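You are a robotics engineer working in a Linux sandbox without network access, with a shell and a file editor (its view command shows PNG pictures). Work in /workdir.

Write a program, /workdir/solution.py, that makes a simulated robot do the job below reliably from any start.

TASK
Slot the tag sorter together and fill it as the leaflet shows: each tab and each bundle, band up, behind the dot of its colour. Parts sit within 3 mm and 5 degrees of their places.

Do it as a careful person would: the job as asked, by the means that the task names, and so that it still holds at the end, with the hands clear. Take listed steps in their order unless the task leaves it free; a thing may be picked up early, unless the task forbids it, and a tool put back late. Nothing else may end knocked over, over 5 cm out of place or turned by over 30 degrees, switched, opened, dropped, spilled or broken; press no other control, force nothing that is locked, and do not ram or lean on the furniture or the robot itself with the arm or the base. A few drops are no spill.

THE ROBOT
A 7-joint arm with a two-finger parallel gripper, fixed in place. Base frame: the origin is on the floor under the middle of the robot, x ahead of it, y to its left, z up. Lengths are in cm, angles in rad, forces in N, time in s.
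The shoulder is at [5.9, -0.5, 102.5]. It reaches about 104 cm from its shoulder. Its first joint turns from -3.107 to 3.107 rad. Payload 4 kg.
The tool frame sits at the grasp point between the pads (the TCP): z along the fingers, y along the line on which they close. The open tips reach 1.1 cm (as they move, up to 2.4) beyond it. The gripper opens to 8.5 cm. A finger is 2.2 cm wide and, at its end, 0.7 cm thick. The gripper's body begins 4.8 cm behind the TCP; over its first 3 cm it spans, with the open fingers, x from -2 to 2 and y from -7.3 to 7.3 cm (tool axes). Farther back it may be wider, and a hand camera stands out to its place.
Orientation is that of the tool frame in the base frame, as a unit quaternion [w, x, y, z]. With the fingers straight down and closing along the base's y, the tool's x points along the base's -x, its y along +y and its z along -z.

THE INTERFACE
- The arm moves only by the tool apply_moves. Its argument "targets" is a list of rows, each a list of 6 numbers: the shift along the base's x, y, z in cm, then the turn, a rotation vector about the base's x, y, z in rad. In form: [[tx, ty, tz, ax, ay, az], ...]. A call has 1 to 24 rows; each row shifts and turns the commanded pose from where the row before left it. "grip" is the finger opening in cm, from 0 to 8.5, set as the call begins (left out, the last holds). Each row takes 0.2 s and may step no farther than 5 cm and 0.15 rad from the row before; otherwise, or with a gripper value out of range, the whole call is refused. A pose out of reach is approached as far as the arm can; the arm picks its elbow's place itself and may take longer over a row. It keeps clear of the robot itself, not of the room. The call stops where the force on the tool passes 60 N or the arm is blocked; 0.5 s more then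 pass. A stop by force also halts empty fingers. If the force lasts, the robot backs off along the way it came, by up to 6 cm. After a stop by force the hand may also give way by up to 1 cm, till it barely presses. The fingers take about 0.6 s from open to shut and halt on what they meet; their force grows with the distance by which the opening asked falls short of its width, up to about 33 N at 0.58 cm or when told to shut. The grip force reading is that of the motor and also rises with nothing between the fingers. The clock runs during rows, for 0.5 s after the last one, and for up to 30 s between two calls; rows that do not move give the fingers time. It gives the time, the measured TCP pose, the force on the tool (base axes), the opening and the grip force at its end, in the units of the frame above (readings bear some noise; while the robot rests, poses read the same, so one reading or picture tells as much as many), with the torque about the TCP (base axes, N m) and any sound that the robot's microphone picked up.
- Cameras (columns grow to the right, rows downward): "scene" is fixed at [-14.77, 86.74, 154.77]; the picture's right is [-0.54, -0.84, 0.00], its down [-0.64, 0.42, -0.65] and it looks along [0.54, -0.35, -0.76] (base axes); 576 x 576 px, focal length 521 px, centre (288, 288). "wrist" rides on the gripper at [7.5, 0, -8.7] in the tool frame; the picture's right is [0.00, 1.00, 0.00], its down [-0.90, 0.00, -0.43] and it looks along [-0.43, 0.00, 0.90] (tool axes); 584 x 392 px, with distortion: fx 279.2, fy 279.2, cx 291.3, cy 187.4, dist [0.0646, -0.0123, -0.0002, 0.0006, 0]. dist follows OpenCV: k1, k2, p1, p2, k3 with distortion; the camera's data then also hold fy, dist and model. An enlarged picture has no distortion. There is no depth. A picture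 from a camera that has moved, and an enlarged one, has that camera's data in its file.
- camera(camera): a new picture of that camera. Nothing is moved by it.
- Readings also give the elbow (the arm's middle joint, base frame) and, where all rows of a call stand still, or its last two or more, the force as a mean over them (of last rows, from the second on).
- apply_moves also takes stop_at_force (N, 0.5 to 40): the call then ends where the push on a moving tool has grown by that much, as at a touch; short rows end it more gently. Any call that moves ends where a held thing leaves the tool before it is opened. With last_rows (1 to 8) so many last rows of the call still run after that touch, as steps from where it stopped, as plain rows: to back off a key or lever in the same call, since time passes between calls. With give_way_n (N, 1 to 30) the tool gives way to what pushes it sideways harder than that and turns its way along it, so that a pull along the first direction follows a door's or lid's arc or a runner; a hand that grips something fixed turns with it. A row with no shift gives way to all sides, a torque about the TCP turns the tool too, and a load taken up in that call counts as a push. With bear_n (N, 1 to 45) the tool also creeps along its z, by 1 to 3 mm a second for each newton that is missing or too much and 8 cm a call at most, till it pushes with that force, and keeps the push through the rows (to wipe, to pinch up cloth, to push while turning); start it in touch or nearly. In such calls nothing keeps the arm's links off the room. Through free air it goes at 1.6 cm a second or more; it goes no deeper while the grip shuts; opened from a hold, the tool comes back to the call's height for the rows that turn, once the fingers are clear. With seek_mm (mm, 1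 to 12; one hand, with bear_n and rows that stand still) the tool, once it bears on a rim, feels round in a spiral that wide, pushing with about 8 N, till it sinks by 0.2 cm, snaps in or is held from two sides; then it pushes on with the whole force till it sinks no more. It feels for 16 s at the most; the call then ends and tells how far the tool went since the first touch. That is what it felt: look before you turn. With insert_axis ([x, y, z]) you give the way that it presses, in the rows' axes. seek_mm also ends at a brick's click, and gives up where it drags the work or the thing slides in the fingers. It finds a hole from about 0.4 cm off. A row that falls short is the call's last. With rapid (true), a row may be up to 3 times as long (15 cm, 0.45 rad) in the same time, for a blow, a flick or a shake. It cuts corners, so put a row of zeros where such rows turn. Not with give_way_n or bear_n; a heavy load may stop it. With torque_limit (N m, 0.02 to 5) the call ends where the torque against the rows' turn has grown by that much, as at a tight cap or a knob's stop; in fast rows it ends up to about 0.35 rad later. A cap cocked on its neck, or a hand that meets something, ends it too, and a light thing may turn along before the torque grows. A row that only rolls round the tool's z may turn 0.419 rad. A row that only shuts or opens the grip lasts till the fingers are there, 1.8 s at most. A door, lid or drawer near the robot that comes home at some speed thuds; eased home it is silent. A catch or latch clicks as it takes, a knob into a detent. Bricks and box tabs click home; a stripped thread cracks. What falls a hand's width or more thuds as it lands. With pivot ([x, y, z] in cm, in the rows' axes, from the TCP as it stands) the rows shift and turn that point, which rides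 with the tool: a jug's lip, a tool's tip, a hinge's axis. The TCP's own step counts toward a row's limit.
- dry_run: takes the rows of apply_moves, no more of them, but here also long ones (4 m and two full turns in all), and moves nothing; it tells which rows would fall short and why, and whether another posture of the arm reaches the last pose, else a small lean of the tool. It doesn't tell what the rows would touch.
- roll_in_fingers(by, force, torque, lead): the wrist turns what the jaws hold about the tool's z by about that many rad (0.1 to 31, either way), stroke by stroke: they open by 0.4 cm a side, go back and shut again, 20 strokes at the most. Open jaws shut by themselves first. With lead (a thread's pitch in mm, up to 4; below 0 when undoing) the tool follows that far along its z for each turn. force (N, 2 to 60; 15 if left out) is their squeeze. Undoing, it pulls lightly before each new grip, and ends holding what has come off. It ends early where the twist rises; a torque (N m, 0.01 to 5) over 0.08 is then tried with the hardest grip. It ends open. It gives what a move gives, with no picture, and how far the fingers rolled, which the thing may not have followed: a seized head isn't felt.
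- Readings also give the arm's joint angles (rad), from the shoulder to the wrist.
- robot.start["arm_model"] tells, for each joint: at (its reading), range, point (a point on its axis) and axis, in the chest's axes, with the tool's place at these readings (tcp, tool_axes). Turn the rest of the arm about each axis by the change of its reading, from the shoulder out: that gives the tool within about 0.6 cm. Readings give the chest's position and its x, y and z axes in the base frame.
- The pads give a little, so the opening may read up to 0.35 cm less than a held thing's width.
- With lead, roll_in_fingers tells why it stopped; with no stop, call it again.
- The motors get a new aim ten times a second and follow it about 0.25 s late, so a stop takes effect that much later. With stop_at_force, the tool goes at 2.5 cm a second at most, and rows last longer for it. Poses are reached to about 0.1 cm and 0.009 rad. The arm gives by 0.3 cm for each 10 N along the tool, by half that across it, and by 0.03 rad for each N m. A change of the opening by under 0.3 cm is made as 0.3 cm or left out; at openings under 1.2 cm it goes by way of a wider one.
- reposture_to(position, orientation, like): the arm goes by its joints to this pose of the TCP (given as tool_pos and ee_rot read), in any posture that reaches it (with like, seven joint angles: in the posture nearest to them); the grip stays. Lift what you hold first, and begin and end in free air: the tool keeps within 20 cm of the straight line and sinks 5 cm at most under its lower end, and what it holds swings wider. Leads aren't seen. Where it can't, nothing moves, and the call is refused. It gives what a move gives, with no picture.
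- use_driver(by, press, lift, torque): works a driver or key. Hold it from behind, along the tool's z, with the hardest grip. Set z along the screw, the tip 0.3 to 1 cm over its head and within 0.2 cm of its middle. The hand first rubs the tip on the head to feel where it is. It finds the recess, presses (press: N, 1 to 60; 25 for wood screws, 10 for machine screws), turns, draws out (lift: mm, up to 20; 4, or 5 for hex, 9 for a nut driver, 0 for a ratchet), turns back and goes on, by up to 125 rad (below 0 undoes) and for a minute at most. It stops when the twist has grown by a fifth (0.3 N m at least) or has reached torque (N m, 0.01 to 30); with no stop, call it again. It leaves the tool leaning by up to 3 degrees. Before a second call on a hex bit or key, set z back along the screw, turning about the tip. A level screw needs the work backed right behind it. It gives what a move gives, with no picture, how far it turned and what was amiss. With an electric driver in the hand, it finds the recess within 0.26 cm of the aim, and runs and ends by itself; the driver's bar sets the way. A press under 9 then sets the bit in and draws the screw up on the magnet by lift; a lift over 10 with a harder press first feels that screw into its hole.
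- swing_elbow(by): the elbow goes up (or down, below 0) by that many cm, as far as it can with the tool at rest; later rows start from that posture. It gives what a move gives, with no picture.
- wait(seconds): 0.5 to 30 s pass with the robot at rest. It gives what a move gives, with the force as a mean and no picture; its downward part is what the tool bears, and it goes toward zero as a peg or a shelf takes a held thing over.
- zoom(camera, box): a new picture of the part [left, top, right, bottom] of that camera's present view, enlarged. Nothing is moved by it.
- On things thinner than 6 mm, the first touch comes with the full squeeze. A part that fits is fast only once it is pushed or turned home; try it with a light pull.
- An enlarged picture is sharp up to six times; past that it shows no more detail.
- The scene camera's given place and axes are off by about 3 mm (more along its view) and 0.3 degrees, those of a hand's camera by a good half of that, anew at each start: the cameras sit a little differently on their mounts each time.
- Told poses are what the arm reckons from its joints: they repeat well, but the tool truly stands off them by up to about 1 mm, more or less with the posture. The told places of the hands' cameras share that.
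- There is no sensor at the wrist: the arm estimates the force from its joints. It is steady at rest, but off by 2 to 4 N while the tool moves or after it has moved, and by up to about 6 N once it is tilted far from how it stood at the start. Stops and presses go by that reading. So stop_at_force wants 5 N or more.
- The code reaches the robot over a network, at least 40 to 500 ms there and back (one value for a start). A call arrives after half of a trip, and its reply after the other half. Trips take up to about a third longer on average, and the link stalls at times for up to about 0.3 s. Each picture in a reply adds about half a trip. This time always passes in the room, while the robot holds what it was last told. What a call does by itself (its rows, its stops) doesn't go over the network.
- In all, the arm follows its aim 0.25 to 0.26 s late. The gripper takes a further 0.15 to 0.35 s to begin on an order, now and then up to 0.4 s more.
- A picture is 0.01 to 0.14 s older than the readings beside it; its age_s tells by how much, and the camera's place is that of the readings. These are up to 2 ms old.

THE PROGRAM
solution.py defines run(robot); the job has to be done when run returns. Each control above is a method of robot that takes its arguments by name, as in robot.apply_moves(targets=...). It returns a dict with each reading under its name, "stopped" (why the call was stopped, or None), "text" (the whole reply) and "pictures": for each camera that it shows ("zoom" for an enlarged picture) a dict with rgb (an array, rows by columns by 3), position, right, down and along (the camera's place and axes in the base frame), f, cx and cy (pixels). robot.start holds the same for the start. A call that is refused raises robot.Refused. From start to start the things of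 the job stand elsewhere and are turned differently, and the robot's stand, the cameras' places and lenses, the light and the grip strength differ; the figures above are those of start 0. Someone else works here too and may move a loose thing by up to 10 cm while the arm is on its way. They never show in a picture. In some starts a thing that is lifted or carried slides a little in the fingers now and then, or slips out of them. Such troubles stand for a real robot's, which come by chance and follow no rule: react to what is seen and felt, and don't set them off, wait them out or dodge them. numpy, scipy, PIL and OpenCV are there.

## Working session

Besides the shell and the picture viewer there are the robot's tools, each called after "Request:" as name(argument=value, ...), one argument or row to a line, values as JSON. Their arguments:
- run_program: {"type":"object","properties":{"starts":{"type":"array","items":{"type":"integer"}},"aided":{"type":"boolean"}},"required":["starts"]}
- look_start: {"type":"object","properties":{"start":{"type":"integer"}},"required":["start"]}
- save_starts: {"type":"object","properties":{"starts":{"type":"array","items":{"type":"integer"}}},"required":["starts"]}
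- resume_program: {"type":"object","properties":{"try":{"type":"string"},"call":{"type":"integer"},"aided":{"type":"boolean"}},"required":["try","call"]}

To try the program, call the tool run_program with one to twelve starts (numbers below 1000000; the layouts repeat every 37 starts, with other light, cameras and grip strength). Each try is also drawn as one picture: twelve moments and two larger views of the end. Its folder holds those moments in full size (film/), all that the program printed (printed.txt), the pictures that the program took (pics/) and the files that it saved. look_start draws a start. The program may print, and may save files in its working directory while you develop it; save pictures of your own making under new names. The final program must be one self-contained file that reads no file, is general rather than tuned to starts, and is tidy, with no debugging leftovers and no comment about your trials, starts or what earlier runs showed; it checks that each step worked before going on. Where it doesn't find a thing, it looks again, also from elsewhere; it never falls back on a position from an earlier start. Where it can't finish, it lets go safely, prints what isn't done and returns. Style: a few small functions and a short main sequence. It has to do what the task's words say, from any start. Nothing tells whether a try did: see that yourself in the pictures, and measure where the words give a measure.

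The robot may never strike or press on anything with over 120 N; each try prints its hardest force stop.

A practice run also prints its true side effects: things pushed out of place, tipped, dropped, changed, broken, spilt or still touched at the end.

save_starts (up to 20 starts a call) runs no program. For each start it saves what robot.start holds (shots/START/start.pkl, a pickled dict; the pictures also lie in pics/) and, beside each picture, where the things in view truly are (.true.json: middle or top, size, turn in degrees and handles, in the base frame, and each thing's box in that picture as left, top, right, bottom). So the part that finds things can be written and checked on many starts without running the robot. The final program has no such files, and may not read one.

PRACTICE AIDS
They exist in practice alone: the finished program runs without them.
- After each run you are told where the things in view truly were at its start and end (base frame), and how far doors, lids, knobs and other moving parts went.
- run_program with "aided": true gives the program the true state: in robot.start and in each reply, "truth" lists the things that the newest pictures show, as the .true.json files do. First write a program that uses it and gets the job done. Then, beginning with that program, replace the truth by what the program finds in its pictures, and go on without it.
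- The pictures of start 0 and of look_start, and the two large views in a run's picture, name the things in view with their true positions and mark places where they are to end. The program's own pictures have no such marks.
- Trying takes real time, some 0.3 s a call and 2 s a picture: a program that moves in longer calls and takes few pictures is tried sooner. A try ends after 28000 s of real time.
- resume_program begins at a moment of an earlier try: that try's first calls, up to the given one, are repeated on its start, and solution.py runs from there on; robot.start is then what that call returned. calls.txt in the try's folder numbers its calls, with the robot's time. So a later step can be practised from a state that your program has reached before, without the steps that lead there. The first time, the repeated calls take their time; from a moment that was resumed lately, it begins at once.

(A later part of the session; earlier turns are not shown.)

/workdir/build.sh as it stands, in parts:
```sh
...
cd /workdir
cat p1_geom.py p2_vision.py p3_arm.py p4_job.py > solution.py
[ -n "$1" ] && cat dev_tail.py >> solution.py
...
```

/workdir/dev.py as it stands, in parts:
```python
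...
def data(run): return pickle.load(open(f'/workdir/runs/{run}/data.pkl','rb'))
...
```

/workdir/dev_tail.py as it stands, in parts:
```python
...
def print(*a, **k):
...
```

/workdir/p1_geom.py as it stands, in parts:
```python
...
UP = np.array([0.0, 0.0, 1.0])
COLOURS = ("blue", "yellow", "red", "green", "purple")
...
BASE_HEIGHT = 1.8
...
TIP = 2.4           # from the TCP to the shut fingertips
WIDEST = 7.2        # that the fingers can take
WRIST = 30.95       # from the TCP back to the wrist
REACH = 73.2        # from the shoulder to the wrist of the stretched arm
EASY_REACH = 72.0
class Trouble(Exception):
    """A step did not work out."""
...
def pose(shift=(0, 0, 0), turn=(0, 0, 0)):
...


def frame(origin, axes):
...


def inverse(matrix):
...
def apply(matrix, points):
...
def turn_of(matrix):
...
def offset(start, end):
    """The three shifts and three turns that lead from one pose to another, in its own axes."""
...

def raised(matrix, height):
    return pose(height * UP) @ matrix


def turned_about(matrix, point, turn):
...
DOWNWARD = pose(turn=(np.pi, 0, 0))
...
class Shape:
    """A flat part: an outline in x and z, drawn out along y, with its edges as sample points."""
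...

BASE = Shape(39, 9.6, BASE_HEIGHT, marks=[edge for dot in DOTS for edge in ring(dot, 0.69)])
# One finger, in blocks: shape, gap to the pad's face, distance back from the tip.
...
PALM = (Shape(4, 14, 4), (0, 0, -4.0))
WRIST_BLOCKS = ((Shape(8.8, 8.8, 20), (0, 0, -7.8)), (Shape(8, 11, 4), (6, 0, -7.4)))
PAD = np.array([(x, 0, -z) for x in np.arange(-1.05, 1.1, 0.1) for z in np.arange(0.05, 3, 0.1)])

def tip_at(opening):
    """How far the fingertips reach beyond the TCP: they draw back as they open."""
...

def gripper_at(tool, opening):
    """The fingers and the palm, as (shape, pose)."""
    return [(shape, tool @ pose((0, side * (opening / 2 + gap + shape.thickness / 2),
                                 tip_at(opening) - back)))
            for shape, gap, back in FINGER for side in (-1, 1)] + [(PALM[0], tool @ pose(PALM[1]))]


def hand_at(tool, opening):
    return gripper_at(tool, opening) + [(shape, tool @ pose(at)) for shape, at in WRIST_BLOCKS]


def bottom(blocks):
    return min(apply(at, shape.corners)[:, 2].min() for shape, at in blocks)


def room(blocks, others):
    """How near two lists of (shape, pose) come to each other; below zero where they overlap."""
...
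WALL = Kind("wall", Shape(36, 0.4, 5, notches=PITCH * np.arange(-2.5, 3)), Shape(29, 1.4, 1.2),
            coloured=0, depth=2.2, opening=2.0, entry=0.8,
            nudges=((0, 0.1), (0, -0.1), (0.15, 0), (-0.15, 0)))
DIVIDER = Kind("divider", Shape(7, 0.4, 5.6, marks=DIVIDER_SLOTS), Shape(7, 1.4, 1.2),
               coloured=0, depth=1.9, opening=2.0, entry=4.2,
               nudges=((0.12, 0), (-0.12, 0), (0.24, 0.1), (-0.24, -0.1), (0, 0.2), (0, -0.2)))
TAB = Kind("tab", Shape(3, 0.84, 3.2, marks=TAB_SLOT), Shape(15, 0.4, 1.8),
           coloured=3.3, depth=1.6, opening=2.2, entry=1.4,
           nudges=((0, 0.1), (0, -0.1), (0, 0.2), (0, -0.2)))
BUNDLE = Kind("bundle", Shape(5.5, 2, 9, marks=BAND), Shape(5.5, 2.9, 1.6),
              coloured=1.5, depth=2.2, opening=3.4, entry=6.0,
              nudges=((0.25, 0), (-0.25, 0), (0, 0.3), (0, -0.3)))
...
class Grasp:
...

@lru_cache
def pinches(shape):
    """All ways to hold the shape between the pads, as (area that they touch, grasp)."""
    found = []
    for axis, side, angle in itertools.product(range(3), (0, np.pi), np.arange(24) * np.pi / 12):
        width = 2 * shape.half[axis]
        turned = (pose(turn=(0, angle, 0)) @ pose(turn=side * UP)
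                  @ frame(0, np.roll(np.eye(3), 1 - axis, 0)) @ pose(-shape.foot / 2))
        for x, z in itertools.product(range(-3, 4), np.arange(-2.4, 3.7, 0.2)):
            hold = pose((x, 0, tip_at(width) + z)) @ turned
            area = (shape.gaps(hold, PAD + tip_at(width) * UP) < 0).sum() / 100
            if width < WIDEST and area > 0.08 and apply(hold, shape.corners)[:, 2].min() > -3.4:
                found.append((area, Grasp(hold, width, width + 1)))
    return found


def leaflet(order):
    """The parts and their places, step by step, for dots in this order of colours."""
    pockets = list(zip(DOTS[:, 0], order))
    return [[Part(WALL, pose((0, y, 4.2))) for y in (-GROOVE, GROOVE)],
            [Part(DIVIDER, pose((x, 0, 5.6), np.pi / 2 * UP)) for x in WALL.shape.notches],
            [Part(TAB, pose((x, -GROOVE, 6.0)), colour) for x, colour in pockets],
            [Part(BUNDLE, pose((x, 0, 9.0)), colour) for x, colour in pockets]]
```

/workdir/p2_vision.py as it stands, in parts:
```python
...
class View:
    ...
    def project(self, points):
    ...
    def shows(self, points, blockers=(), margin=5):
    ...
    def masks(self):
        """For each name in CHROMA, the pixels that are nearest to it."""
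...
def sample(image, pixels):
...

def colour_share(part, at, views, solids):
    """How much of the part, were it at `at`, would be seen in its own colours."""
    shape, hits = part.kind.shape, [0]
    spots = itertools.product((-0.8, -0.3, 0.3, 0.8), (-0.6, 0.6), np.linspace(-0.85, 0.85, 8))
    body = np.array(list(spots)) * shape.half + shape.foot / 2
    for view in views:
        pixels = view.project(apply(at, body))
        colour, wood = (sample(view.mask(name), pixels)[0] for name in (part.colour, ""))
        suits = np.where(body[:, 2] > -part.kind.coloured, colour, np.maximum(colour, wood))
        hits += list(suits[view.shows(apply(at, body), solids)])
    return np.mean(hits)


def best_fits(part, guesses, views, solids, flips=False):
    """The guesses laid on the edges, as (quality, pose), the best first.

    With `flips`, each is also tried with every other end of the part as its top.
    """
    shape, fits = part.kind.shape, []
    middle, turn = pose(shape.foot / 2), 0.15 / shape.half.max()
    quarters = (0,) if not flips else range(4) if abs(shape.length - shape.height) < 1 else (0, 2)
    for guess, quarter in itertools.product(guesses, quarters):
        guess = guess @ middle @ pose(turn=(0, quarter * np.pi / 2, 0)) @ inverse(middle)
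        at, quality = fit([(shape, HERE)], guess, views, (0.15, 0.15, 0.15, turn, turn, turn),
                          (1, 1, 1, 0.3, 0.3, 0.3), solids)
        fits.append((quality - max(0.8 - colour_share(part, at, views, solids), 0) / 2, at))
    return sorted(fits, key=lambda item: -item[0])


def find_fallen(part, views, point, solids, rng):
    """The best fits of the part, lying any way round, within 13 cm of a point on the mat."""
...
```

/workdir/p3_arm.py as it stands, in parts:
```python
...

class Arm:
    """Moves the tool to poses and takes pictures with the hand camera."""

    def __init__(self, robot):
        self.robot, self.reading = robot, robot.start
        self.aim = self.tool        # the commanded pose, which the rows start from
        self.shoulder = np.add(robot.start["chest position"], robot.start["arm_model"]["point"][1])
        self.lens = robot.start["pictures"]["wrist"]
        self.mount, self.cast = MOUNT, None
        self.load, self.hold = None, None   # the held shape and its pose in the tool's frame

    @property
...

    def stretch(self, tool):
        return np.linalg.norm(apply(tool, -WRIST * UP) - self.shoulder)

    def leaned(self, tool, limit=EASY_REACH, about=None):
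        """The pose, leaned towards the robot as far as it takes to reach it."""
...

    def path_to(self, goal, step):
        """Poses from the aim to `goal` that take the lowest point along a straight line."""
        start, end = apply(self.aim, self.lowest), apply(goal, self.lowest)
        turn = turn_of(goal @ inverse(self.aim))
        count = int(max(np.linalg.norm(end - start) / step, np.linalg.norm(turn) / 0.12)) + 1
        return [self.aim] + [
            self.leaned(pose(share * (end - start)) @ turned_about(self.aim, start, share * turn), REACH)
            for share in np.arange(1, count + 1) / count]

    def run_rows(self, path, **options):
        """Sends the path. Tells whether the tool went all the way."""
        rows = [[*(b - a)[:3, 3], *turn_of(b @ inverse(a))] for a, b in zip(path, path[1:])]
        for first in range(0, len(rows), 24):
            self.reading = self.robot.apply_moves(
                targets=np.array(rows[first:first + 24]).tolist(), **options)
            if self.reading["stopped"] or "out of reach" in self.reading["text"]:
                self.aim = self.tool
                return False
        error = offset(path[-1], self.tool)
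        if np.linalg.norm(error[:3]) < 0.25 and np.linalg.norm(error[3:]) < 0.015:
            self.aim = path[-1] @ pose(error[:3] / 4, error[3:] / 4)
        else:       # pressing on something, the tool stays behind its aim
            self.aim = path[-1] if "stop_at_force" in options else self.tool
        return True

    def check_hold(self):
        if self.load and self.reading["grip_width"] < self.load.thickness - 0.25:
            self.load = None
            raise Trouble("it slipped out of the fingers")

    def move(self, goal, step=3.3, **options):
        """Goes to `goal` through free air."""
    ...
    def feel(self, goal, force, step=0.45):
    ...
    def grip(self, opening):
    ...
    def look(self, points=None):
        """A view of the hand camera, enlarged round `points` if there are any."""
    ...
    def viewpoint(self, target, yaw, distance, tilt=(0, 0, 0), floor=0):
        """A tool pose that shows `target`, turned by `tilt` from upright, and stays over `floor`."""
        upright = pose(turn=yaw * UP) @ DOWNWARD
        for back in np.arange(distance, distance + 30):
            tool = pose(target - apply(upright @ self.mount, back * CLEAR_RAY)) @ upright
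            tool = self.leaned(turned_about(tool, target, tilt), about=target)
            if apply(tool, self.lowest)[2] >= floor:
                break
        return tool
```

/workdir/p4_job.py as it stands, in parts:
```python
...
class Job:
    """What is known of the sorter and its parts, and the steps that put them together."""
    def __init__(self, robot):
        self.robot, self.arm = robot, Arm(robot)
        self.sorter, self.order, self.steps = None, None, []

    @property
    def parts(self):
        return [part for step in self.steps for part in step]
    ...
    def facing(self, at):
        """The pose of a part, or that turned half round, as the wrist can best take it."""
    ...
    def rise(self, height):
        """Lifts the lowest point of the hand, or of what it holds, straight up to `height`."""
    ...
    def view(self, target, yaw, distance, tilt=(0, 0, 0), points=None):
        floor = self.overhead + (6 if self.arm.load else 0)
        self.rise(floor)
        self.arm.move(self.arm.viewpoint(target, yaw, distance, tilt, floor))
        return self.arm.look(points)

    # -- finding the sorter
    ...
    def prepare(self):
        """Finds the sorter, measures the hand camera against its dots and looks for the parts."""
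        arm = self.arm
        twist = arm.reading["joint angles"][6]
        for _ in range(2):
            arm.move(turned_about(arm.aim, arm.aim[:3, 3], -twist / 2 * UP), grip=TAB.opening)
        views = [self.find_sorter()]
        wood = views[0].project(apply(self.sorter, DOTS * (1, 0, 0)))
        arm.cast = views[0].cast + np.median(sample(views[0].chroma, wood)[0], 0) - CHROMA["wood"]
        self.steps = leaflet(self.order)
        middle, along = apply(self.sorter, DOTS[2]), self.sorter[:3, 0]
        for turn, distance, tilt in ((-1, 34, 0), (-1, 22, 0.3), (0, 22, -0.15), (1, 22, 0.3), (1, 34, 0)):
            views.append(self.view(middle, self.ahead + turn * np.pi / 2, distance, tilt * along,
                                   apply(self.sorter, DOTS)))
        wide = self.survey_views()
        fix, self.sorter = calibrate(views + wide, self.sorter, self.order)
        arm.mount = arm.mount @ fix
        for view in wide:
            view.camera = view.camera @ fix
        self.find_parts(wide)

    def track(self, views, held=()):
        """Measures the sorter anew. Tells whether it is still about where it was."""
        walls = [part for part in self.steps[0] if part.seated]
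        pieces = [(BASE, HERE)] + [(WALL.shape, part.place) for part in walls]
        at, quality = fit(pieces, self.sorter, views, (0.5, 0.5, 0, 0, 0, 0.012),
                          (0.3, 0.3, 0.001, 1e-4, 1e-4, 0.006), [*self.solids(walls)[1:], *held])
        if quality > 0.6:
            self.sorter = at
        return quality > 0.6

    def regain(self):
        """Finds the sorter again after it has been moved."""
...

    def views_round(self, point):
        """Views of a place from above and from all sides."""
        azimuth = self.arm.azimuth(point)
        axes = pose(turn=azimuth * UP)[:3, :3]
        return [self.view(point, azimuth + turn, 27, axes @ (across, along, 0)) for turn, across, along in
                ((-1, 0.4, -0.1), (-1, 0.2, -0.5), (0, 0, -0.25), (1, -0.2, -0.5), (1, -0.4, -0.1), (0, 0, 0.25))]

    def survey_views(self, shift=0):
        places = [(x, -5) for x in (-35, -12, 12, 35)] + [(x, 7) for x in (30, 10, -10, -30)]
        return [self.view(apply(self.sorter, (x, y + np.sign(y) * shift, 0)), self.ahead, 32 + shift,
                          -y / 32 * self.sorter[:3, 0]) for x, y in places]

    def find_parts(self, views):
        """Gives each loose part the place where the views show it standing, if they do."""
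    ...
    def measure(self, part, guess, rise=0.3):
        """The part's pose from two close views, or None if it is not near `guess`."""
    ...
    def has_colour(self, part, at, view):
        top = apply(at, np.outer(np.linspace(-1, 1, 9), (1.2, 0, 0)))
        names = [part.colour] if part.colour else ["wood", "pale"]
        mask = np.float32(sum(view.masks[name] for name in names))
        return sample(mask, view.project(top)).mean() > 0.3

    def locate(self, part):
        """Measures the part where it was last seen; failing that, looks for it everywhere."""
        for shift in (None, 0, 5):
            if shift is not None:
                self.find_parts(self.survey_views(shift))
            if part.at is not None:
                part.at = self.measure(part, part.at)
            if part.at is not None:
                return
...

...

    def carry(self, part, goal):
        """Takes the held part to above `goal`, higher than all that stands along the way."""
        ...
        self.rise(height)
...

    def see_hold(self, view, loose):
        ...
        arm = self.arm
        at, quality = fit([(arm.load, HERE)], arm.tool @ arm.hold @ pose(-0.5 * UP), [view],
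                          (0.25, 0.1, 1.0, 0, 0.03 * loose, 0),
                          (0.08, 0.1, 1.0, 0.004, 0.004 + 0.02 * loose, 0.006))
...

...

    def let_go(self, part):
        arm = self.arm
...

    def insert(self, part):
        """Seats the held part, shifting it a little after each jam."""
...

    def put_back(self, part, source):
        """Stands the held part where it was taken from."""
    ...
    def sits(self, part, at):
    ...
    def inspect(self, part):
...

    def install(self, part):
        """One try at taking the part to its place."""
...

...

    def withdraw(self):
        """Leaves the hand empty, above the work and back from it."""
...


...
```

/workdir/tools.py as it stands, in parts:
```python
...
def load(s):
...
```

```bash
cd /workdir && python3 - <<'E'
s=open('p1_geom.py').read()
a=s.index('def gripper_at'); b=s.index('def bottom(')
s=s[:a]+'''def gripper_at(tool, opening):
    """The fingers and the palm, as (shape, pose)."""
    fingers = [(shape, (0, side * (opening / 2 + gap + shape.thickness / 2), tip_at(opening) - back))
               for shape, gap, back in FINGER for side in (-1, 1)]
    return [(shape, frame(apply(tool, at), tool[:3, :3])) for shape, at in (*fingers, PALM)]


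def hand_at(tool, opening):
    return gripper_at(tool, opening) + [(shape, tool @ at) for shape, at in WRIST_BLOCKS]


'''+s[b:]
s=s.replace('''WRIST_BLOCKS = ((Shape(8.8, 8.8, 20), (0, 0, -7.8)), (Shape(8, 11, 4), (6, 0, -7.4)))
''','''WRIST_BLOCKS = ((Shape(8.8, 8.8, 28), pose((0, 0, -7.8))), (Shape(8, 11, 4), pose((6, 0, -7.4))))
''')
s=s.replace('''BASE = Shape(39''','''# Beside and behind the mat, where other things may stand; in the sorter's frame as first seen.
SURROUNDINGS = [(Shape(2, 60, 18), pose((x, 0, 16))) for x in (-47, 47)]
SURROUNDINGS.append((Shape(92, 2, 18), pose((0, 28, 16))))
BASE = Shape(39''')
s=s.replace('''WIDEST = 7.2 ''','''APPROACH = 3.5      # the last stretch to a part, along the fingers
WIDEST = 7.2 ''')
s=s.replace('''def leaflet(order):''','''def rests(shape):
    """The poses of the shape on a table at the origin: upright, and lying on either face."""
    return [pose(-shape.foot)] + [
        pose(shape.thickness / 2 * UP, (side * np.pi / 2, 0, 0)) @ pose(-shape.foot / 2)
        for side in (1, -1)]


def leaflet(order):''')
s=s.replace('''def raised(matrix''','''def tilt_of(matrix):
    """The angle between its z axis and the vertical, or for a tool, straight down."""
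    return np.arccos(min(abs(matrix[2, 2]), 1))


def raised(matrix''') if 0 else s
open('p1_geom.py','w').write(s)

s=open('p2_vision.py').read()
a=s.index('def colour_share'); b=s.index('def best_fits')
s=s[:a]+'''def colour_share(part, at, views, solids):
    """How much of the part, were it at `at`, shows its own colours, in its band or below it."""
    shape, hits = part.kind.shape, {}
    spots = itertools.product((-0.8, -0.3, 0.3, 0.8), (-0.6, 0.6), np.linspace(-0.85, 0.85, 8))
    body = np.array(list(spots)) * shape.half + shape.foot / 2
    banded = body[:, 2] > -part.kind.coloured
    for view, band in itertools.product(views, set(banded)):
        points = apply(at, body[banded == band])
        suits = np.maximum(view.mask(part.colour), view.mask() * (not band))
        hits.setdefault(band, [0]).extend(
            sample(suits, view.project(points))[0][view.shows(points, solids)])
    return min(map(np.mean, hits.values()))


'''+s[b:]
s=s.replace("max(0.8 - colour_share(part, at, views, solids), 0) / 2","max(0.7 - colour_share(part, at, views, solids), 0) / 2")
open('p2_vision.py','w').write(s)

s=open('p3_arm.py').read()
s=s.replace('''class Arm:''','''def rows_of(path):
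    return np.array([[*(b - a)[:3, 3], *turn_of(b @ inverse(a))]
                     for a, b in zip(path, path[1:])]).tolist()


class Arm:''')
s=s.replace('''        rows = [[*(b - a)[:3, 3], *turn_of(b @ inverse(a))] for a, b in zip(path, path[1:])]
        for first in range(0, len(rows), 24):
            self.reading = self.robot.apply_moves(
                targets=np.array(rows[first:first + 24]).tolist(), **options)
''','''        for first in range(0, len(path) - 1, 24):
            self.reading = self.robot.apply_moves(targets=rows_of(path[first:first + 25]), **options)
''')
s=s.replace('''    def check_hold(self):
        if self.load and self.reading["grip_width"] < self.load.thickness - 0.25:
''','''    def reaches(self, path):
        """Could the tool go along this path?"""
        return "would fall short" not in self.robot.dry_run(targets=rows_of([self.aim, *path]))["text"]

    def check_hold(self):
        if self.load and self.reading["grip_width"] < 2 * self.load.half @ abs(self.hold[1, :3]) - 0.25:
''') if 0 else s.replace('''    def check_hold(self):
        if self.load and self.reading["grip_width"] < self.load.thickness - 0.25:
''','''    def reaches(self, path):
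        """Could the tool go along this path?"""
        reply = self.robot.dry_run(targets=rows_of([self.aim, *path]))
        return "would fall short" not in reply["text"]

    def check_hold(self):
        if self.load and self.reading["grip_width"] < self.width - 0.25:
''')
s=s.replace('''        self.load, self.hold = None, None   # the held shape and its pose in the tool's frame
''','''        # The held shape, its pose in the tool's frame and its width between the pads.
        self.load, self.hold, self.width = None, None, 0
''')
s=s.replace('''    def stretch(self, tool):''','''    def neutral(self, point):
        """The tool at that point, straight down, with the wrist untwisted."""
        return pose(point, self.azimuth(point) * UP) @ DOWNWARD

    def twist(self, tool):
        return np.linalg.norm(offset(self.neutral(tool[:3, 3]), tool)[3:])

    def stretch(self, tool):''')
s=s.replace('''            if apply(tool, self.lowest)[2] >= floor:
''','''            if min(apply(tool, self.lowest)[2], bottom(hand_at(tool, 0)) + 0.5) >= floor:
''')
open('p3_arm.py','w').write(s)

s=open('p4_job.py').read()
s=s.replace('''        self.sorter, self.order, self.steps = None, None, []
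''','''        self.sorter, self.order, self.steps = None, None, []
        self.mat, self.stands = None, []    # the mat's top, under the base as it was first seen
        self.rng = np.random.default_rng(0)
''')
s=s.replace('''        self.arm.move(self.arm.viewpoint(target, yaw, distance, tilt, floor))
        return self.arm.look(points)
''','''        goal = self.arm.viewpoint(target, yaw, distance, tilt, floor)
        self.arm.run_rows(self.arm.path_to(goal))   # a view from short of it will do as well
        self.arm.check_hold()
        return self.arm.look(points)
''')
s=s.replace('''        self.find_parts(wide)

''','''        self.find_parts(wide)
        self.map_stands()

    def map_stands(self):
        """Notes the racks and the rail, which are where the parts are waiting."""
        self.mat = raised(self.sorter, -BASE_HEIGHT)
        self.stands = [(shape, self.sorter @ at) for shape, at in SURROUNDINGS]
        for part in self.parts:
            stand, lift = part.kind.stand, 0.2 if part.kind is TAB else -1
            if part.at is not None and apply(part.at, part.kind.shape.foot)[2] > self.mat[2, 3] + lift:
                self.stands.append((stand, raised(part.at, self.mat[2, 3] + stand.height - part.at[2, 3])))

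''')
a=s.index('    def views_round'); b=s.index('    def survey_views')
s=s[:a]+'''    def views_round(self, point, slant=1.0, points=None):
        """Views of a place from above and from all sides."""
        azimuth = self.arm.azimuth(point)
        axes = slant * pose(turn=azimuth * UP)[:3, :2]
        return [self.view(point, azimuth + turn, 27, axes @ tilt, points) for turn, tilt in (
            (-1, (0.4, -0.1)), (-1, (0.2, -0.5)), (0, (0, -0.25)),
            (1, (-0.2, -0.5)), (1, (-0.4, -0.1)), (0, (0, 0.25)))]

'''+s[b:]
s=s.replace('''        top = apply(at, np.outer(np.linspace(-1, 1, 9), (1.2, 0, 0)))
        names = [part.colour] if part.colour else ["wood", "pale"]
        mask = np.float32(sum(view.masks[name] for name in names))
        return sample(mask, view.project(top)).mean() > 0.3
''','''        top = apply(at, np.outer(np.linspace(-1, 1, 9), (1.2, 0, 0)))
        return sample(view.mask(part.colour), view.project(top)).mean() > 0.3
''')
a=s.index('    def locate(self'); b=s.index('    def carry(self')
s=s[:a]+'''    def hunt(self, part, point):
        """The part's pose, however it has fallen, or None if it is not near the point."""
        shape, solids = part.kind.shape, self.solids([part])
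        point = np.r_[point[:2], self.mat[2, 3]]
        for quality, at in find_fallen(part, self.views_round(point + UP), point, solids, self.rng):
            corners = apply(at, shape.corners)
            middle = corners.mean(0)
            if quality > 0.78 and all(other.distance(there, [middle]) > 0.15 for other, there in solids):
                close = self.views_round(middle, 1.5, corners)
                return self.facing(best_fits(part, [at], close, solids, flips=True)[0][1])
        return None

    def sightings(self, part):
        """Ever wider searches for the part; each gives its pose, or None."""
        last = part.at
        if part.near is not None:
            yield self.hunt(part, part.near)
        if last is not None:
            yield self.measure(part, last)
            yield self.hunt(part, last[:3, 3])
        for shift in (0, 5):
            views = self.survey_views(shift)
            if not self.track(views):
                self.regain()
            self.find_parts(views)
            if part.at is not None:
                yield self.measure(part, part.at)
        for y, x in itertools.product((-7, 11), (-30, -10, 10, 30)):
            yield self.hunt(part, apply(self.mat, (x, y, 0)))

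    def locate(self, part):
        part.at = next((at for at in self.sightings(part) if at is not None), None)
        if part.at is None:
            raise Trouble("it is not to be found anywhere")

    # -- planning a grasp

    def clearance(self, part, tool, grasp):
        """How near the hand, open at `tool` and then shutting, comes to anything."""
        hand = hand_at(tool, grasp.opening)
        others = [(shape, at) for shape, at in self.solids([part]) + self.stands
                  if shape.distance(at, apply(tool, np.outer((0, -12, -24), UP))) < 14]
        gap = room(hand, [*others, (part.kind.shape, part.at)])
        if gap > 0 and others:
            gap = min(gap, room(gripper_at(tool, grasp.width), others) + 0.2)
        return gap

    def above_mat(self, tool, grasp):
        return bottom(hand_at(tool, grasp.width)) - self.mat[2, 3]

    def way_to(self, tool):
        """Poses that lead from high over `tool` down to it, at last along the fingers."""
        before = tool @ pose(-APPROACH * UP)
        high = raised(before, self.overhead + 9 - before[2, 3])
        return [self.arm.leaned(self.arm.neutral(high[:3, 3])), self.arm.leaned(high), before, tool]

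    def top_grasps(self, part):
        """Grasps of the part's top that are in reach, as (cost, pose to tip it to, grasp)."""
        kind, shape = part.kind, part.kind.shape
        foot = apply(part.at, shape.foot + 0.6 * UP)
        lean = np.degrees(np.arcsin(part.at[2, 1]))
        rolls = np.arange(-6, 6.5, 0.5) if abs(lean) < 8 else [lean]
        entry = raised(self.goal(part), kind.entry + 0.6)
        fingers = ((0, kind.depth, kind.opening), (8, kind.depth, shape.thickness + 0.9),
                   (16, 0.7 * kind.depth, shape.thickness + 0.9))
        for roll, pitch, (price, depth, opening) in itertools.product(rolls, range(-28, 29, 2), fingers):
            tipped = turned_about(part.at, foot, np.radians(roll - lean) * part.at[:3, 0])
            tool = pose(-depth * UP, (0, np.radians(pitch), 0)) @ DOWNWARD @ pose(-TIP * UP)
            stretch = max(self.arm.stretch(at @ tool) for at in (tipped @ pose(2 * UP), entry))
            cost = (price + 3 * abs(roll) + 0.15 * abs(pitch) + 4 * max(stretch - EASY_REACH, 0)
                    + 100 * max(stretch - REACH + 0.1, 0))
            if stretch < REACH + 0.3:
                yield cost, tipped, Grasp(inverse(tool), shape.thickness, opening)

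    def plan_grasp(self, part):
        """The pose to tip the part to and the grasp to seat it with; None if it must be stood up."""
        if part.at[2, 2] < 0.6:
            return None
        for _, tipped, grasp in sorted(self.top_grasps(part), key=lambda plan: plan[0]):
            tool = tipped @ inverse(grasp.hold)
            if self.above_mat(tool, grasp) > 0.3 and self.clearance(part, tool, grasp) > 0.15:
                upright = part.at[2, 2] > 0.98
                return (tipped, grasp) if upright or self.arm.reaches([tool]) else None
        return None

    def regrasps(self, part):
        """Ways to take the part as it lies and put it down better, as (cost, grasp, rest)."""
        shape = part.kind.shape
        for area, grasp in pinches(shape):
            tool = part.at @ inverse(grasp.hold)
            if (tool[2, 2] > -0.3 or self.arm.stretch(tool) > REACH - 0.5
                    or self.above_mat(tool, grasp) < 0.05):
                continue
            cost = (2 * (1 + tool[2, 2]) ** 2 + 0.2 * self.arm.twist(tool) - min(area, 2) ** 0.5
                    + 0.1 * np.linalg.norm(apply(grasp.hold, shape.foot / 2) - UP)
                    + self.rng.uniform(0, 0.2))
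            for rest in rests(shape):
                down = self.mat @ rest @ inverse(grasp.hold)
                if down[2, 2] < -0.2 and self.above_mat(down, grasp) > 0.1 + 0.5 * rest[2, 2]:
                    yield cost + 2 * (1 + down[2, 2]) ** 2 + 3 * (1 - rest[2, 2]), grasp, rest

    def free_spot(self, part, grasp, rest):
        """A pose on a free bit of the mat to put the part down in, lying with its top to the robot."""
        arm, spots = self.arm, []
        for x, y, yaw in itertools.product(range(-30, 31, 6), (8, 11, 14, 17), np.arange(12) * np.pi / 6):
            at = self.mat @ pose((x, y, 0), yaw * UP) @ rest
            tool, after = at @ inverse(grasp.hold), arm.neutral(at[:3, 3] + TIP * UP)
            if arm.stretch(tool) < EASY_REACH:
                spots.append((arm.twist(tool) + 0.3 * max(arm.stretch(after) - 68, 0)
                              + 3 * at[:3, 2] @ after[:3, 0] + 0.3 * abs(at[:3, 1] @ after[:3, 0]), at))
        others = self.solids([part]) + self.stands
        free = (at for _, at in sorted(spots, key=lambda spot: spot[0])
                if room([(part.kind.shape, at)], others) > 2.5
                and room(hand_at(at @ inverse(grasp.hold), grasp.opening), others) > 1)
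        return next((at for at in itertools.islice(free, 5)
                     if arm.reaches(self.way_to(at @ inverse(grasp.hold)))), None)

    def plan_regrasp(self, part):
        """A grasp of the part as it lies, and the pose to put it down in."""
        plans, tried = sorted(self.regrasps(part), key=lambda plan: plan[0]), set()
        for margin, (_, grasp, rest) in itertools.product((0.3, 0.1), plans):
            tool, way = part.at @ inverse(grasp.hold), (grasp.hold[:3, :3].tobytes(), rest.tobytes())
            if way not in tried and self.clearance(part, tool, grasp) > margin:
                tried.add(way)
                spot = self.free_spot(part, grasp, rest) if self.arm.reaches(self.way_to(tool)) else None
                if spot is not None:
                    return grasp, spot
        raise Trouble("the fingers cannot get at it")

    # -- moving a part

    def take(self, part, at, grasp):
        """Grips the part, which that tips to the pose `at`, and lifts it a little."""
        arm = self.arm
        tool = at @ inverse(grasp.hold)
        before = tool @ pose(-APPROACH * UP)
        hover = raised(before, max(self.overhead - bottom(hand_at(before, grasp.opening)), 0))
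        arm.move(arm.leaned(hover), grip=grasp.opening)
        arm.move(before)
        if arm.feel(tool, 10) and offset(arm.tool, tool)[2] > 0.3:
            raise Trouble("the fingers met something on their way round it")
        arm.grip(0)
        if abs(arm.reading["grip_width"] - grasp.width) > 0.25:
            raise Trouble("the fingers did not close on its faces")
        x, _, z, _, pitch, _ = offset(tool, arm.tool)
        arm.load, arm.width = part.kind.shape, grasp.width
        arm.hold = inverse(pose((x, 0, z), (0, pitch, 0))) @ grasp.hold
        arm.move(pose(2 * (at[:3, 2] if at[2, 2] > 0.98 else UP)) @ tool, step=0.6)

    def stand_up(self, part):
        """Puts a fallen or hemmed-in part on a free bit of the mat, upright if that can be done."""
        arm = self.arm
        arm.move(self.way_to(arm.neutral(part.at[:3, 3]))[0])
        grasp, spot = self.plan_regrasp(part)
        there = self.way_to(part.at @ inverse(grasp.hold))
        arm.move(there[1])
        self.take(part, part.at, grasp)
        tool = spot @ inverse(arm.hold)
        onward = self.way_to(tool)
        for goal in (there[1], there[0], *onward[:2], raised(tool, 1.5)):
            arm.move(goal)
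        arm.feel(raised(tool, -0.6), 7, step=0.25)
        self.let_go(part, grasp.opening)
        for goal in onward[1::-1]:
            arm.move(goal)
        part.near = spot[:3, 3]

'''+s[b:]
s=s.replace('''arm.tool @ arm.hold @ pose(-0.5 * UP), [view],
                          (0.25, 0.1, 1.0, 0,''','''arm.tool @ arm.hold @ pose(-0.7 * UP), [view],
                          (0.25, 0.1, 1.2, 0,''')
a=s.index('    def let_go'); b=s.index('    def insert(')
s=s[:a]+'''    def let_go(self, part, opening):
        """Opens the fingers and draws them back."""
        arm = self.arm
        if arm.load:
            part.at, arm.load = arm.tool @ arm.hold, None
        arm.grip(opening)
        arm.move(arm.leaned(arm.aim @ pose(-APPROACH * UP), REACH), step=1.2)

'''+s[b:]
a=s.index('    def install('); b=s.index('    def withdraw(')
s=s[:a]+'''    def seat(self, part, tipped, grasp):
        self.take(part, tipped, grasp)
        self.carry(part, self.goal(part))
        self.insert(part)
        self.let_go(part, part.kind.opening)
        part.near = None
        self.inspect(part)

    def recover(self, part, source):
        """Empties the hand after a mishap, and notes where to look for the part."""
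        arm = self.arm
        if arm.load:
            self.put_back(part, source)
        back = source[:3, 3] - arm.tool[:3, 3]
        part.at, part.near = source, arm.tool[:3, 3] + back * min(0.5, 6 / np.linalg.norm(back))
        self.let_go(part, min(max(arm.reading["grip_width"] + 1, part.kind.opening), 8.5))
        self.rise(self.overhead + 6)
        arm.move(arm.leaned(arm.neutral(arm.aim[:3, 3])))

    def install(self, part):
        """One try at getting the part to its place, or if it has fallen, on to its foot."""
        self.locate(part)
        source, part.seated = part.at, self.sits(part, part.at)
        if part.seated:
            return
        try:
            plan = self.plan_grasp(part)
            self.seat(part, *plan) if plan else self.stand_up(part)
        except Trouble as trouble:
            print(f"{part}: {trouble}")
            self.recover(part, source)

    def finger_room(self, part):
        """How near the open fingers would come to other things when they take the part."""
        tool = part.at @ pose(-part.kind.depth * UP) @ DOWNWARD @ pose(-TIP * UP)
        return room(gripper_at(tool, part.kind.opening)[:4], self.solids([part]))

    def do_step(self, step):
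        """Seats all parts of one step of the leaflet: fallen ones first, then free and near ones."""
        tries = dict.fromkeys(step, 0)

        def turn(part):
            if part.at is None or part.near is not None:
                return tries[part] // 3, -1 if part.near is not None else 1, 0
            distance = np.linalg.norm(part.at[:3, 3] - self.arm.shoulder)
            return tries[part] // 3, -min(self.finger_room(part), 0.3), distance

        while not all(part.seated for part in step):
            part = min((part for part in step if not part.seated), key=turn)
            tries[part] += 1
            if tries[part] > 9:
                raise Trouble(f"gave up on the {part}")
            self.install(part)

'''+s[b:]
open('p4_job.py','w').write(s)
s=open('p3_arm.py').read()
s=s.replace("def path_to(self, goal, step):","def path_to(self, goal, step=3.3):")
open('p3_arm.py','w').write(s)
E
cat > tmp/d11.py <<'E'
# offline planner test on the hunted poses
import pickle,sys,time
for f in ('p1_geom','p2_vision','p3_arm','p4_job'): exec(open(f'/workdir/{f}.py').read())
np.set_printoptions(precision=2,suppress=True,linewidth=170)
cases=pickle.load(open('tmp/cases.pkl','rb')); P=pickle.load(open('tmp/poses.pkl','rb'))
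def kind_of(n): return [k for k in (WALL,DIVIDER,TAB,BUNDLE) if n.endswith(k.name)][0]
class R:
    start=pickle.load(open('shots/0/start.pkl','rb')); n=0
    def dry_run(self,targets): R.n+=1; return dict(text='')
def job_of(k):
    r,i,name=cases[k]; D=pickle.load(open(f'runs/{r}/data.pkl','rb')); d=D[i]
    j=Job(R()); j.steps=leaflet(COLOURS)
    d0=[x for x in D if x['parts'] and x['parts'][0][1] is not None][0]
    j.sorter=d0['sorter']
    for p,(n,at,se) in zip(j.parts,d0['parts']): p.at=at
    j.map_stands(); j.sorter=d['sorter']; me=None
    for p,(n,at,se) in zip(j.parts,d['parts']):
        p.at=at; p.seated=se and at is not None
        if n==name and at is None and not se: me=p
    if me is None: me=[p for p,(n,at,se) in zip(j.parts,d['parts']) if n==name and at is None][-1]
    me.at=j.facing(P[k]); return j,me
for k in map(int,sys.argv[1:]):
    j,p=job_of(k); t=time.process_time(); R.n=0
    plan=j.plan_grasp(p); t1=time.process_time()-t
    head='%2d %-13s up %s uv %s'%(k,cases[k][2],p.at[2,:3],offset(j.mat,p.at@pose(p.kind.shape.foot/2))[:3])
    if plan: print(head,'DIRECT pitch %.0f open %.1f %.1fs'%(np.degrees(np.arcsin(plan[1].hold[0,2])),plan[1].opening,t1),flush=True); continue
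    try:
        g,spot=j.plan_regrasp(p); tool=p.at@inverse(g.hold); dn=spot@inverse(g.hold)
        area=[a for a,x in pinches(p.kind.shape) if x is g][0]
        print(head,'w %.1f area %.2f tilt %.0f->%.0f twist %.1f->%.1f room %.2f'%(g.width,area,np.degrees(np.arccos(-tool[2,2])),np.degrees(np.arccos(-dn[2,2])),j.arm.twist(tool),j.arm.twist(dn),j.clearance(p,tool,g)),'upright' if spot[2,2]>.9 else 'LYING',offset(j.mat,spot)[:2],'%.0f+%.0fs'%(t1,time.process_time()-t-t1),flush=True)
    except Trouble as e: print(head,e,'%.0fs'%(time.process_time()-t),flush=True)
E
export OMP_NUM_THREADS=1 OPENBLAS_NUM_THREADS=1
(timeout 550 python3 tmp/d11.py $(seq 0 10) > tmp/o1.txt 2>&1 &  timeout 550 python3 tmp/d11.py $(seq 11 21) > tmp/o2.txt 2>&1; wait); cat tmp/o1.txt tmp/o2.txt
```

```text
 0 divider       up [-0.    0.52  0.85] uv [-23.58  -6.49   2.53] w 7.0 area 0.26 tilt 2->30 twist 0.5->0.6 room 0.33 upright [24. 11.] 0+13s
 1 divider       up [0.   0.24 0.97] uv [-23.64  -5.64   2.87] w 0.4 area 1.04 tilt 21->15 twist 1.2->0.3 room 0.36 upright [-24.   8.] 1+17s
 2 divider       up [0.   0.01 1.  ] uv [-24.9   -0.59   2.87] DIRECT pitch 0 open 2.0 0.1s
 3 divider       up [ 0.   -0.23  0.97] uv [-20.43  -3.91   2.79] w 0.4 area 4.40 tilt 13->0 twist 0.5->0.1 room 0.34 upright [24.  8.] 1+2s
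 4 divider       up [-0.01 -1.   -0.01] uv [-22.41  -3.96   1.44] w 7.0 area 0.44 tilt 1->0 twist 1.2->2.8 room 0.37 LYING [-24.    8.2] 0+2s
 5 divider       up [ 0.   -1.   -0.01] uv [-25.44  -9.2    1.38] w 7.0 area 0.59 tilt 45->45 twist 1.1->1.8 room 0.35 upright [24. 11.] 0+1s
 6 divider       up [-0.01  0.66 -0.75] uv [-13.37   5.06   2.24] the fingers cannot get at it 1s
 7 divider       up [ 0.   -1.    0.02] uv [-28.47  -1.57   1.42] w 5.6 area 0.44 tilt 1->0 twist 0.8->1.2 room 0.47 LYING [28.6   8.58] 0+0s
 8 blue tab      up [-0.01  1.   -0.03] uv [ 4.61 -7.04  0.36] the fingers cannot get at it 6s
 9 green bundle  up [ 0. -0.  1.] uv [25.12 -4.02  4.53] DIRECT pitch 0 open 3.4 0.1s
10 yellow bundle up [0. 0. 1.] uv [32.42  1.57  4.51] DIRECT pitch 0 open 3.4 0.2s
11 divider       up [0.   0.39 0.92] uv [-27.74  -6.57   2.74] DIRECT pitch 0 open 1.3 0.2s
12 divider       up [-0.01  1.    0.  ] uv [-27.53  -4.67   1.49] w 7.0 area 0.46 tilt 15->75 twist 0.7->1.7 room 0.39 upright [30. 11.] 0+5s
13 divider       up [0.   1.   0.01] uv [-27.49  -4.67   1.56] w 7.0 area 0.81 tilt 29->60 twist 0.8->1.7 room 0.49 upright [18. 11.] 0+1s
14 purple tab    up [ 0. -0.  1.] uv [ 2.11 -8.27  1.66] DIRECT pitch 0 open 1.7 5.1s
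15 yellow tab    up [-0.03  0.    1.  ] uv [-10.22  -6.28   1.71] w 3.0 area 2.08 tilt 2->0 twist 0.3->0.1 room 0.45 upright [-24.   8.] 15+4s
16 green bundle  up [-0.01 -1.   -0.  ] uv [25.49 -7.95  2.65] w 5.5 area 3.63 tilt 45->45 twist 1.0->1.8 room 0.46 upright [-24.   8.] 0+4s
17 divider       up [0.2  0.   0.98] uv [-24.64  -6.95   3.44] DIRECT pitch 0 open 2.0 0.2s
18 divider       up [-0.05  0.99 -0.16] uv [-24.54   2.86   0.88] w 5.6 area 0.17 tilt 15->15 twist 0.8->1.4 room 0.33 LYING [24.   8.2] 0+0s
19 red tab       up [ 0.   -0.03  1.  ] uv [ 2.88 -4.18  3.33] w 3.0 area 2.08 tilt 2->0 twist 0.2->0.2 room 0.43 upright [24.  8.] 14+1s
20 yellow tab    up [ 0.01 -0.01  1.  ] uv [-13.43  -6.45   1.57] DIRECT pitch 6 open 1.7 9.1s
21 yellow bundle up [-0. -0.  1.] uv [33.81  1.65  4.55] DIRECT pitch 0 open 3.4 0.1s
```

```bash
cd /workdir && python3 - <<'E'
s=open('p4_job.py').read()
a=s.index('    def regrasps('); b=s.index('    def free_spot(')
s=s[:a]+'''    def regrasps(self, part, at):
        """Ways to take the part, turning it to `at`, and put it down better: (cost, grasp, rest)."""
        arm, shape = self.arm, part.kind.shape
        for area, hold, width in pinches(shape):
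            tool = at @ inverse(hold)
            across = 2 * np.abs(apply(inverse(tool) @ part.at, shape.corners)[:, 1]).max()
            grasp = Grasp(hold, width, across + 1)
            if (tool[2, 2] > -0.3 or across > WIDEST or arm.stretch(tool) > REACH - 0.5
                    or self.above_mat(tool, grasp) < -0.1):
                continue
            cost = (2 * (1 + tool[2, 2]) ** 2 + 0.2 * arm.twist(tool) - min(area, 2) ** 0.5
                    + 0.1 * np.linalg.norm(apply(hold, shape.foot / 2) - UP) + self.rng.uniform(0, 0.2))
            for rest in RESTS[shape]:
                down = self.mat @ rest @ inverse(hold)
                gap, lying = self.above_mat(down, grasp), 1 - rest[2, 2]
                if down[2, 2] < -0.2 and gap > 0.6 - 1.6 * lying:
                    price = 2 * (1 + down[2, 2]) ** 2 + 3 * lying
                    yield cost + price, grasp, raised(rest, max(0.1 - gap, 0))

'''.replace('RESTS[shape]','rests(shape)')+s[b:]
a=s.index('    def plan_regrasp('); b=s.index('    # -- moving a part')
s=s[:a]+'''    def plan_regrasp(self, part):
        """The pose that gripping turns the part to, the grasp, and the pose to put it down in."""
        middle = apply(part.at, part.kind.shape.foot / 2)
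        for skew in (0, 0.3, -0.3, 0.6, -0.6):
            at = turned_about(part.at, middle, skew * UP)
            plans, tried = sorted(self.regrasps(part, at), key=lambda plan: plan[0]), set()
            for margin, (_, grasp, rest) in itertools.product((0.3, 0.05), plans):
                tool, way = at @ inverse(grasp.hold), np.r_[grasp.hold[:3, :3], rest[:3, :3]].tobytes()
                if way not in tried and self.clearance(part, tool, grasp) > margin:
                    tried.add(way)
                    if self.arm.reaches(self.way_to(tool)):
                        spot = self.free_spot(part, grasp, rest)
                        if spot is not None:
                            return at, grasp, spot
        raise Trouble("the fingers cannot get at it")

'''+s[b:]
s=s.replace('''        grasp, spot = self.plan_regrasp(part)
        there = self.way_to(part.at @ inverse(grasp.hold))
        arm.move(there[1])
        self.take(part, part.at, grasp)
''','''        at, grasp, spot = self.plan_regrasp(part)
        there = self.way_to(at @ inverse(grasp.hold))
        arm.move(there[1])
        self.take(part, at, grasp)
''')
open('p4_job.py','w').write(s)
s=open('p1_geom.py').read()
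s=s.replace('''"""All ways to hold the shape between the pads, as (area that they touch, grasp)."""''','''"""All ways to hold the shape between the pads: (area they touch, its pose, its width)."""''')
s=s.replace("found.append((area, Grasp(hold, width, width + 1)))","found.append((area, hold, width))")
s=s.replace("def rests(shape):","@lru_cache\ndef rests(shape):")
open('p1_geom.py','w').write(s)
s=open('tmp/d11.py').read()
s=s.replace("g,spot=j.plan_regrasp(p); tool=p.at@inverse(g.hold)","at,g,spot=j.plan_regrasp(p); head+=' skew %.1f'%np.linalg.norm(offset(at,p.at)[3:]); tool=at@inverse(g.hold)").replace("[a for a,x in pinches(p.kind.shape) if x is g]","[a for a,x,_ in pinches(p.kind.shape) if x is g.hold]")
s=s.replace("for k in map(int,sys.argv[1:]):\n    j,p=job_of(k);","for k in map(int,sys.argv[1:]):\n    j,p=job_of(abs(k))\n    if k<0: p.at=j.plan_regrasp(p)[2]; p.at=j.facing(raised(p.at,j.mat[2,3]-bottom([(p.kind.shape,p.at)])))\n    1;").replace("cases[k][2]","cases[abs(k)][2]")
open('tmp/d11.py','w').write(s)
E
export OMP_NUM_THREADS=1 OPENBLAS_NUM_THREADS=1
(timeout 550 python3 tmp/d11.py 4 6 7 18 -4 -6 -7 -18 > tmp/o1.txt 2>&1 &  timeout 550 python3 tmp/d11.py 8 -8 > tmp/o2.txt 2>&1; wait); cat tmp/o1.txt tmp/o2.txt
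```

```text
 4 divider       up [-0.01 -1.   -0.01] uv [-22.41  -3.96   1.44] skew 0.0 w 5.6 area 0.76 tilt 29->30 twist 0.6->1.4 room 0.31 LYING [-24.    8.2] 0+7s
 6 divider       up [-0.01  0.66 -0.75] uv [-13.37   5.06   2.24] the fingers cannot get at it 7s
 7 divider       up [ 0.   -1.    0.02] uv [-28.47  -1.57   1.42] skew 0.0 w 5.6 area 0.81 tilt 15->15 twist 0.8->1.2 room 0.34 LYING [22.6   8.58] 0+1s
18 divider       up [-0.05  0.99 -0.16] uv [-24.54   2.86   0.88] skew 0.0 w 7.0 area 0.34 tilt 21->30 twist 0.9->1.5 room 0.32 LYING [26.8 11. ] 0+1s
-4 divider       up [ 0. -1.  0.] uv [-24.   11.    0.2] skew 0.0 w 7.0 area 0.15 tilt 45->45 twist 0.8->2.0 room 0.50 upright [-30.  14.] 0+2s
Traceback (most recent call last):
  File "/workdir/tmp/d11.py", line 24, in <module>
    if k<0: p.at=j.plan_regrasp(p)[2]; p.at=j.facing(raised(p.at,j.mat[2,3]-bottom([(p.kind.shape,p.at)])))
                 ~~~~~~~~~~~~~~^^^
  File "<string>", line 335, in plan_regrasp
Trouble: the fingers cannot get at it
 8 blue tab      up [-0.01  1.   -0.03] uv [ 4.61 -7.04  0.36] skew 0.6 w 3.2 area 1.32 tilt 2->0 twist 0.3->1.0 room 0.50 LYING [24.8   6.61] 0+20s
-8 blue tab      up [ 0. -1.  0.] uv [24.    8.    0.42] skew 0.0 w 3.2 area 1.76 tilt 0->0 twist 1.0->1.0 room 0.50 LYING [24.8   6.61] 0+1s
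```

```bash
cd /workdir && python3 - <<'E'
s=open('p4_job.py').read()
a=s.index('    def free_spot('); b=s.index('    def plan_regrasp(')
s=s[:a]+'''    def next_grasp(self, part, at):
        """About where the tool will be when it takes the part from `at`."""
        if at[2, 2] > 0.5:
            tips = self.facing(at) @ pose(-part.kind.depth * UP)
        else:
            tips = pose(at[:3, 3] - at[:3, 2], np.arctan2(*-at[1::-1, 2]) * UP) @ pose(turn=(0, -0.9, 0))
        return tips @ DOWNWARD @ pose(-TIP * UP)

    def free_spot(self, part, grasp, rest):
        """A pose on a free bit of the mat where the part can be put down and taken again."""
        arm, spots = self.arm, []
        for x, y, yaw in itertools.product(range(-30, 31, 6), (8, 11, 14, 17), np.arange(12) * np.pi / 6):
            at = self.mat @ pose((x, y, 0), yaw * UP) @ rest
            tool, after = at @ inverse(grasp.hold), self.next_grasp(part, at)
            if arm.stretch(tool) < EASY_REACH:
                cost = (arm.twist(tool) + 0.5 * arm.twist(after) + self.rng.uniform(0, 0.2)
                        + 0.3 * max(arm.stretch(after) - 68, 0))
                spots.append((cost, at, tool, after))
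        others = self.solids([part]) + self.stands
        free = ((at, tool) for _, at, tool, after in sorted(spots, key=lambda spot: spot[0])
                if room([(part.kind.shape, at)], others) > 2.5
                and room(hand_at(tool, grasp.opening) + hand_at(after, grasp.opening), others) > 1)
        return next((at for at, tool in itertools.islice(free, 5)
                     if arm.reaches(self.way_to(tool))), None)

'''+s[b:]
s=s.replace('''        tool = part.at @ pose(-part.kind.depth * UP) @ DOWNWARD @ pose(-TIP * UP)
        return room(gripper_at(tool, part.kind.opening)[:4], self.solids([part]))
''','''        fingers = gripper_at(self.next_grasp(part, part.at), part.kind.opening)[:4]
        return room(fingers, self.solids([part]))
''')
open('p4_job.py','w').write(s)
E
cat > tmp/d12.py <<'E'
import sys; A=sys.argv[1:]; sys.argv=sys.argv[:1]
exec(open('tmp/d11.py').read())
j,p=job_of(int(A[0])); print(inverse(j.mat)@p.at)
R_=list(j.regrasps(p,p.at)); print(len(R_))
C=sorted([(j.clearance(p,p.at@inverse(g.hold),g),c,g.width,k) for k,(c,g,r) in enumerate(R_)],reverse=True); print(np.array(C[:8]))
g=R_[C[0][3]][1]; tool=p.at@inverse(g.hold)
for i,b in enumerate(hand_at(tool,g.opening)):
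    for s,at in j.solids([p])+j.stands:
        r=room([b],[(s,at)])
        if r<0.2: print(i,s.length,s.height,offset(j.mat,at)[:3],'%.2f'%r)
print('stretch',j.arm.stretch(j.arm.neutral(p.at[:3,3]+2*UP)))
E
export OMP_NUM_THREADS=1 OPENBLAS_NUM_THREADS=1
(timeout 550 python3 tmp/d11.py 4 7 18 -4 -7 -18 -8 > tmp/o1.txt 2>&1 &  timeout 550 python3 tmp/d12.py 6 > tmp/o2.txt 2>&1; wait); cat tmp/o1.txt tmp/o2.txt
```

```text
 4 divider       up [-0.01 -1.   -0.01] uv [-22.41  -3.96   1.44] skew 0.0 w 5.6 area 0.76 tilt 29->30 twist 0.6->0.6 room 0.31 LYING [21.2 14. ] 0+7s
 7 divider       up [ 0.   -1.    0.02] uv [-28.47  -1.57   1.42] skew 0.0 w 5.6 area 0.81 tilt 15->15 twist 0.8->0.7 room 0.34 LYING [21.58 15.6 ] 0+1s
18 divider       up [-0.05  0.99 -0.16] uv [-24.54   2.86   0.88] skew 0.0 w 5.6 area 0.09 tilt 28->30 twist 0.8->0.8 room 0.31 LYING [-27.2  11. ] 0+15s
-4 divider       up [ 0. -1.  0.] uv [24.  14.   0.2] skew 0.0 w 7.0 area 0.15 tilt 45->45 twist 1.4->2.0 room 0.50 upright [-30.  14.] 0+2s
-7 divider       up [ 0. -1.  0.] uv [24.  17.   0.2] skew 0.0 w 7.0 area 0.15 tilt 45->45 twist 1.2->1.8 room 0.50 upright [24. 11.] 0+1s
-18 divider       up [0. 1. 0.] uv [-30.   11.    0.2] skew 0.0 w 7.0 area 0.15 tilt 45->45 twist 1.3->2.7 room 0.50 upright [-30.  17.] 0+3s
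-8 blue tab      up [ 0. -1.  0.] uv [30.    8.    0.42] skew 0.0 w 3.0 area 0.71 tilt 45->45 twist 1.6->2.6 room 0.50 upright [-30.  11.] 0+4s
[[ -0.99   0.1    0.1  -13.08]
 [  0.14   0.74   0.66   6.9 ]
 [ -0.01   0.66  -0.75   0.15]
 [  0.     0.     0.     1.  ]]
62
[[-0.    3.57  7.   22.  ]
 [-0.02  3.29  7.   42.  ]
 [-0.03  3.25  7.   41.  ]
 [-0.03  3.4   7.   43.  ]
 [-0.03  3.06  7.   40.  ]
 [-0.03  3.4   7.   44.  ]
 [-0.04  3.5   7.   45.  ]
 [-0.05  3.03  7.   39.  ]]
1 29 1.2 [0.01 7.97 1.2 ] 0.11
6 7 5.6 [-9.92 -0.04  7.4 ] 0.02
stretch 72.35952663079193
```

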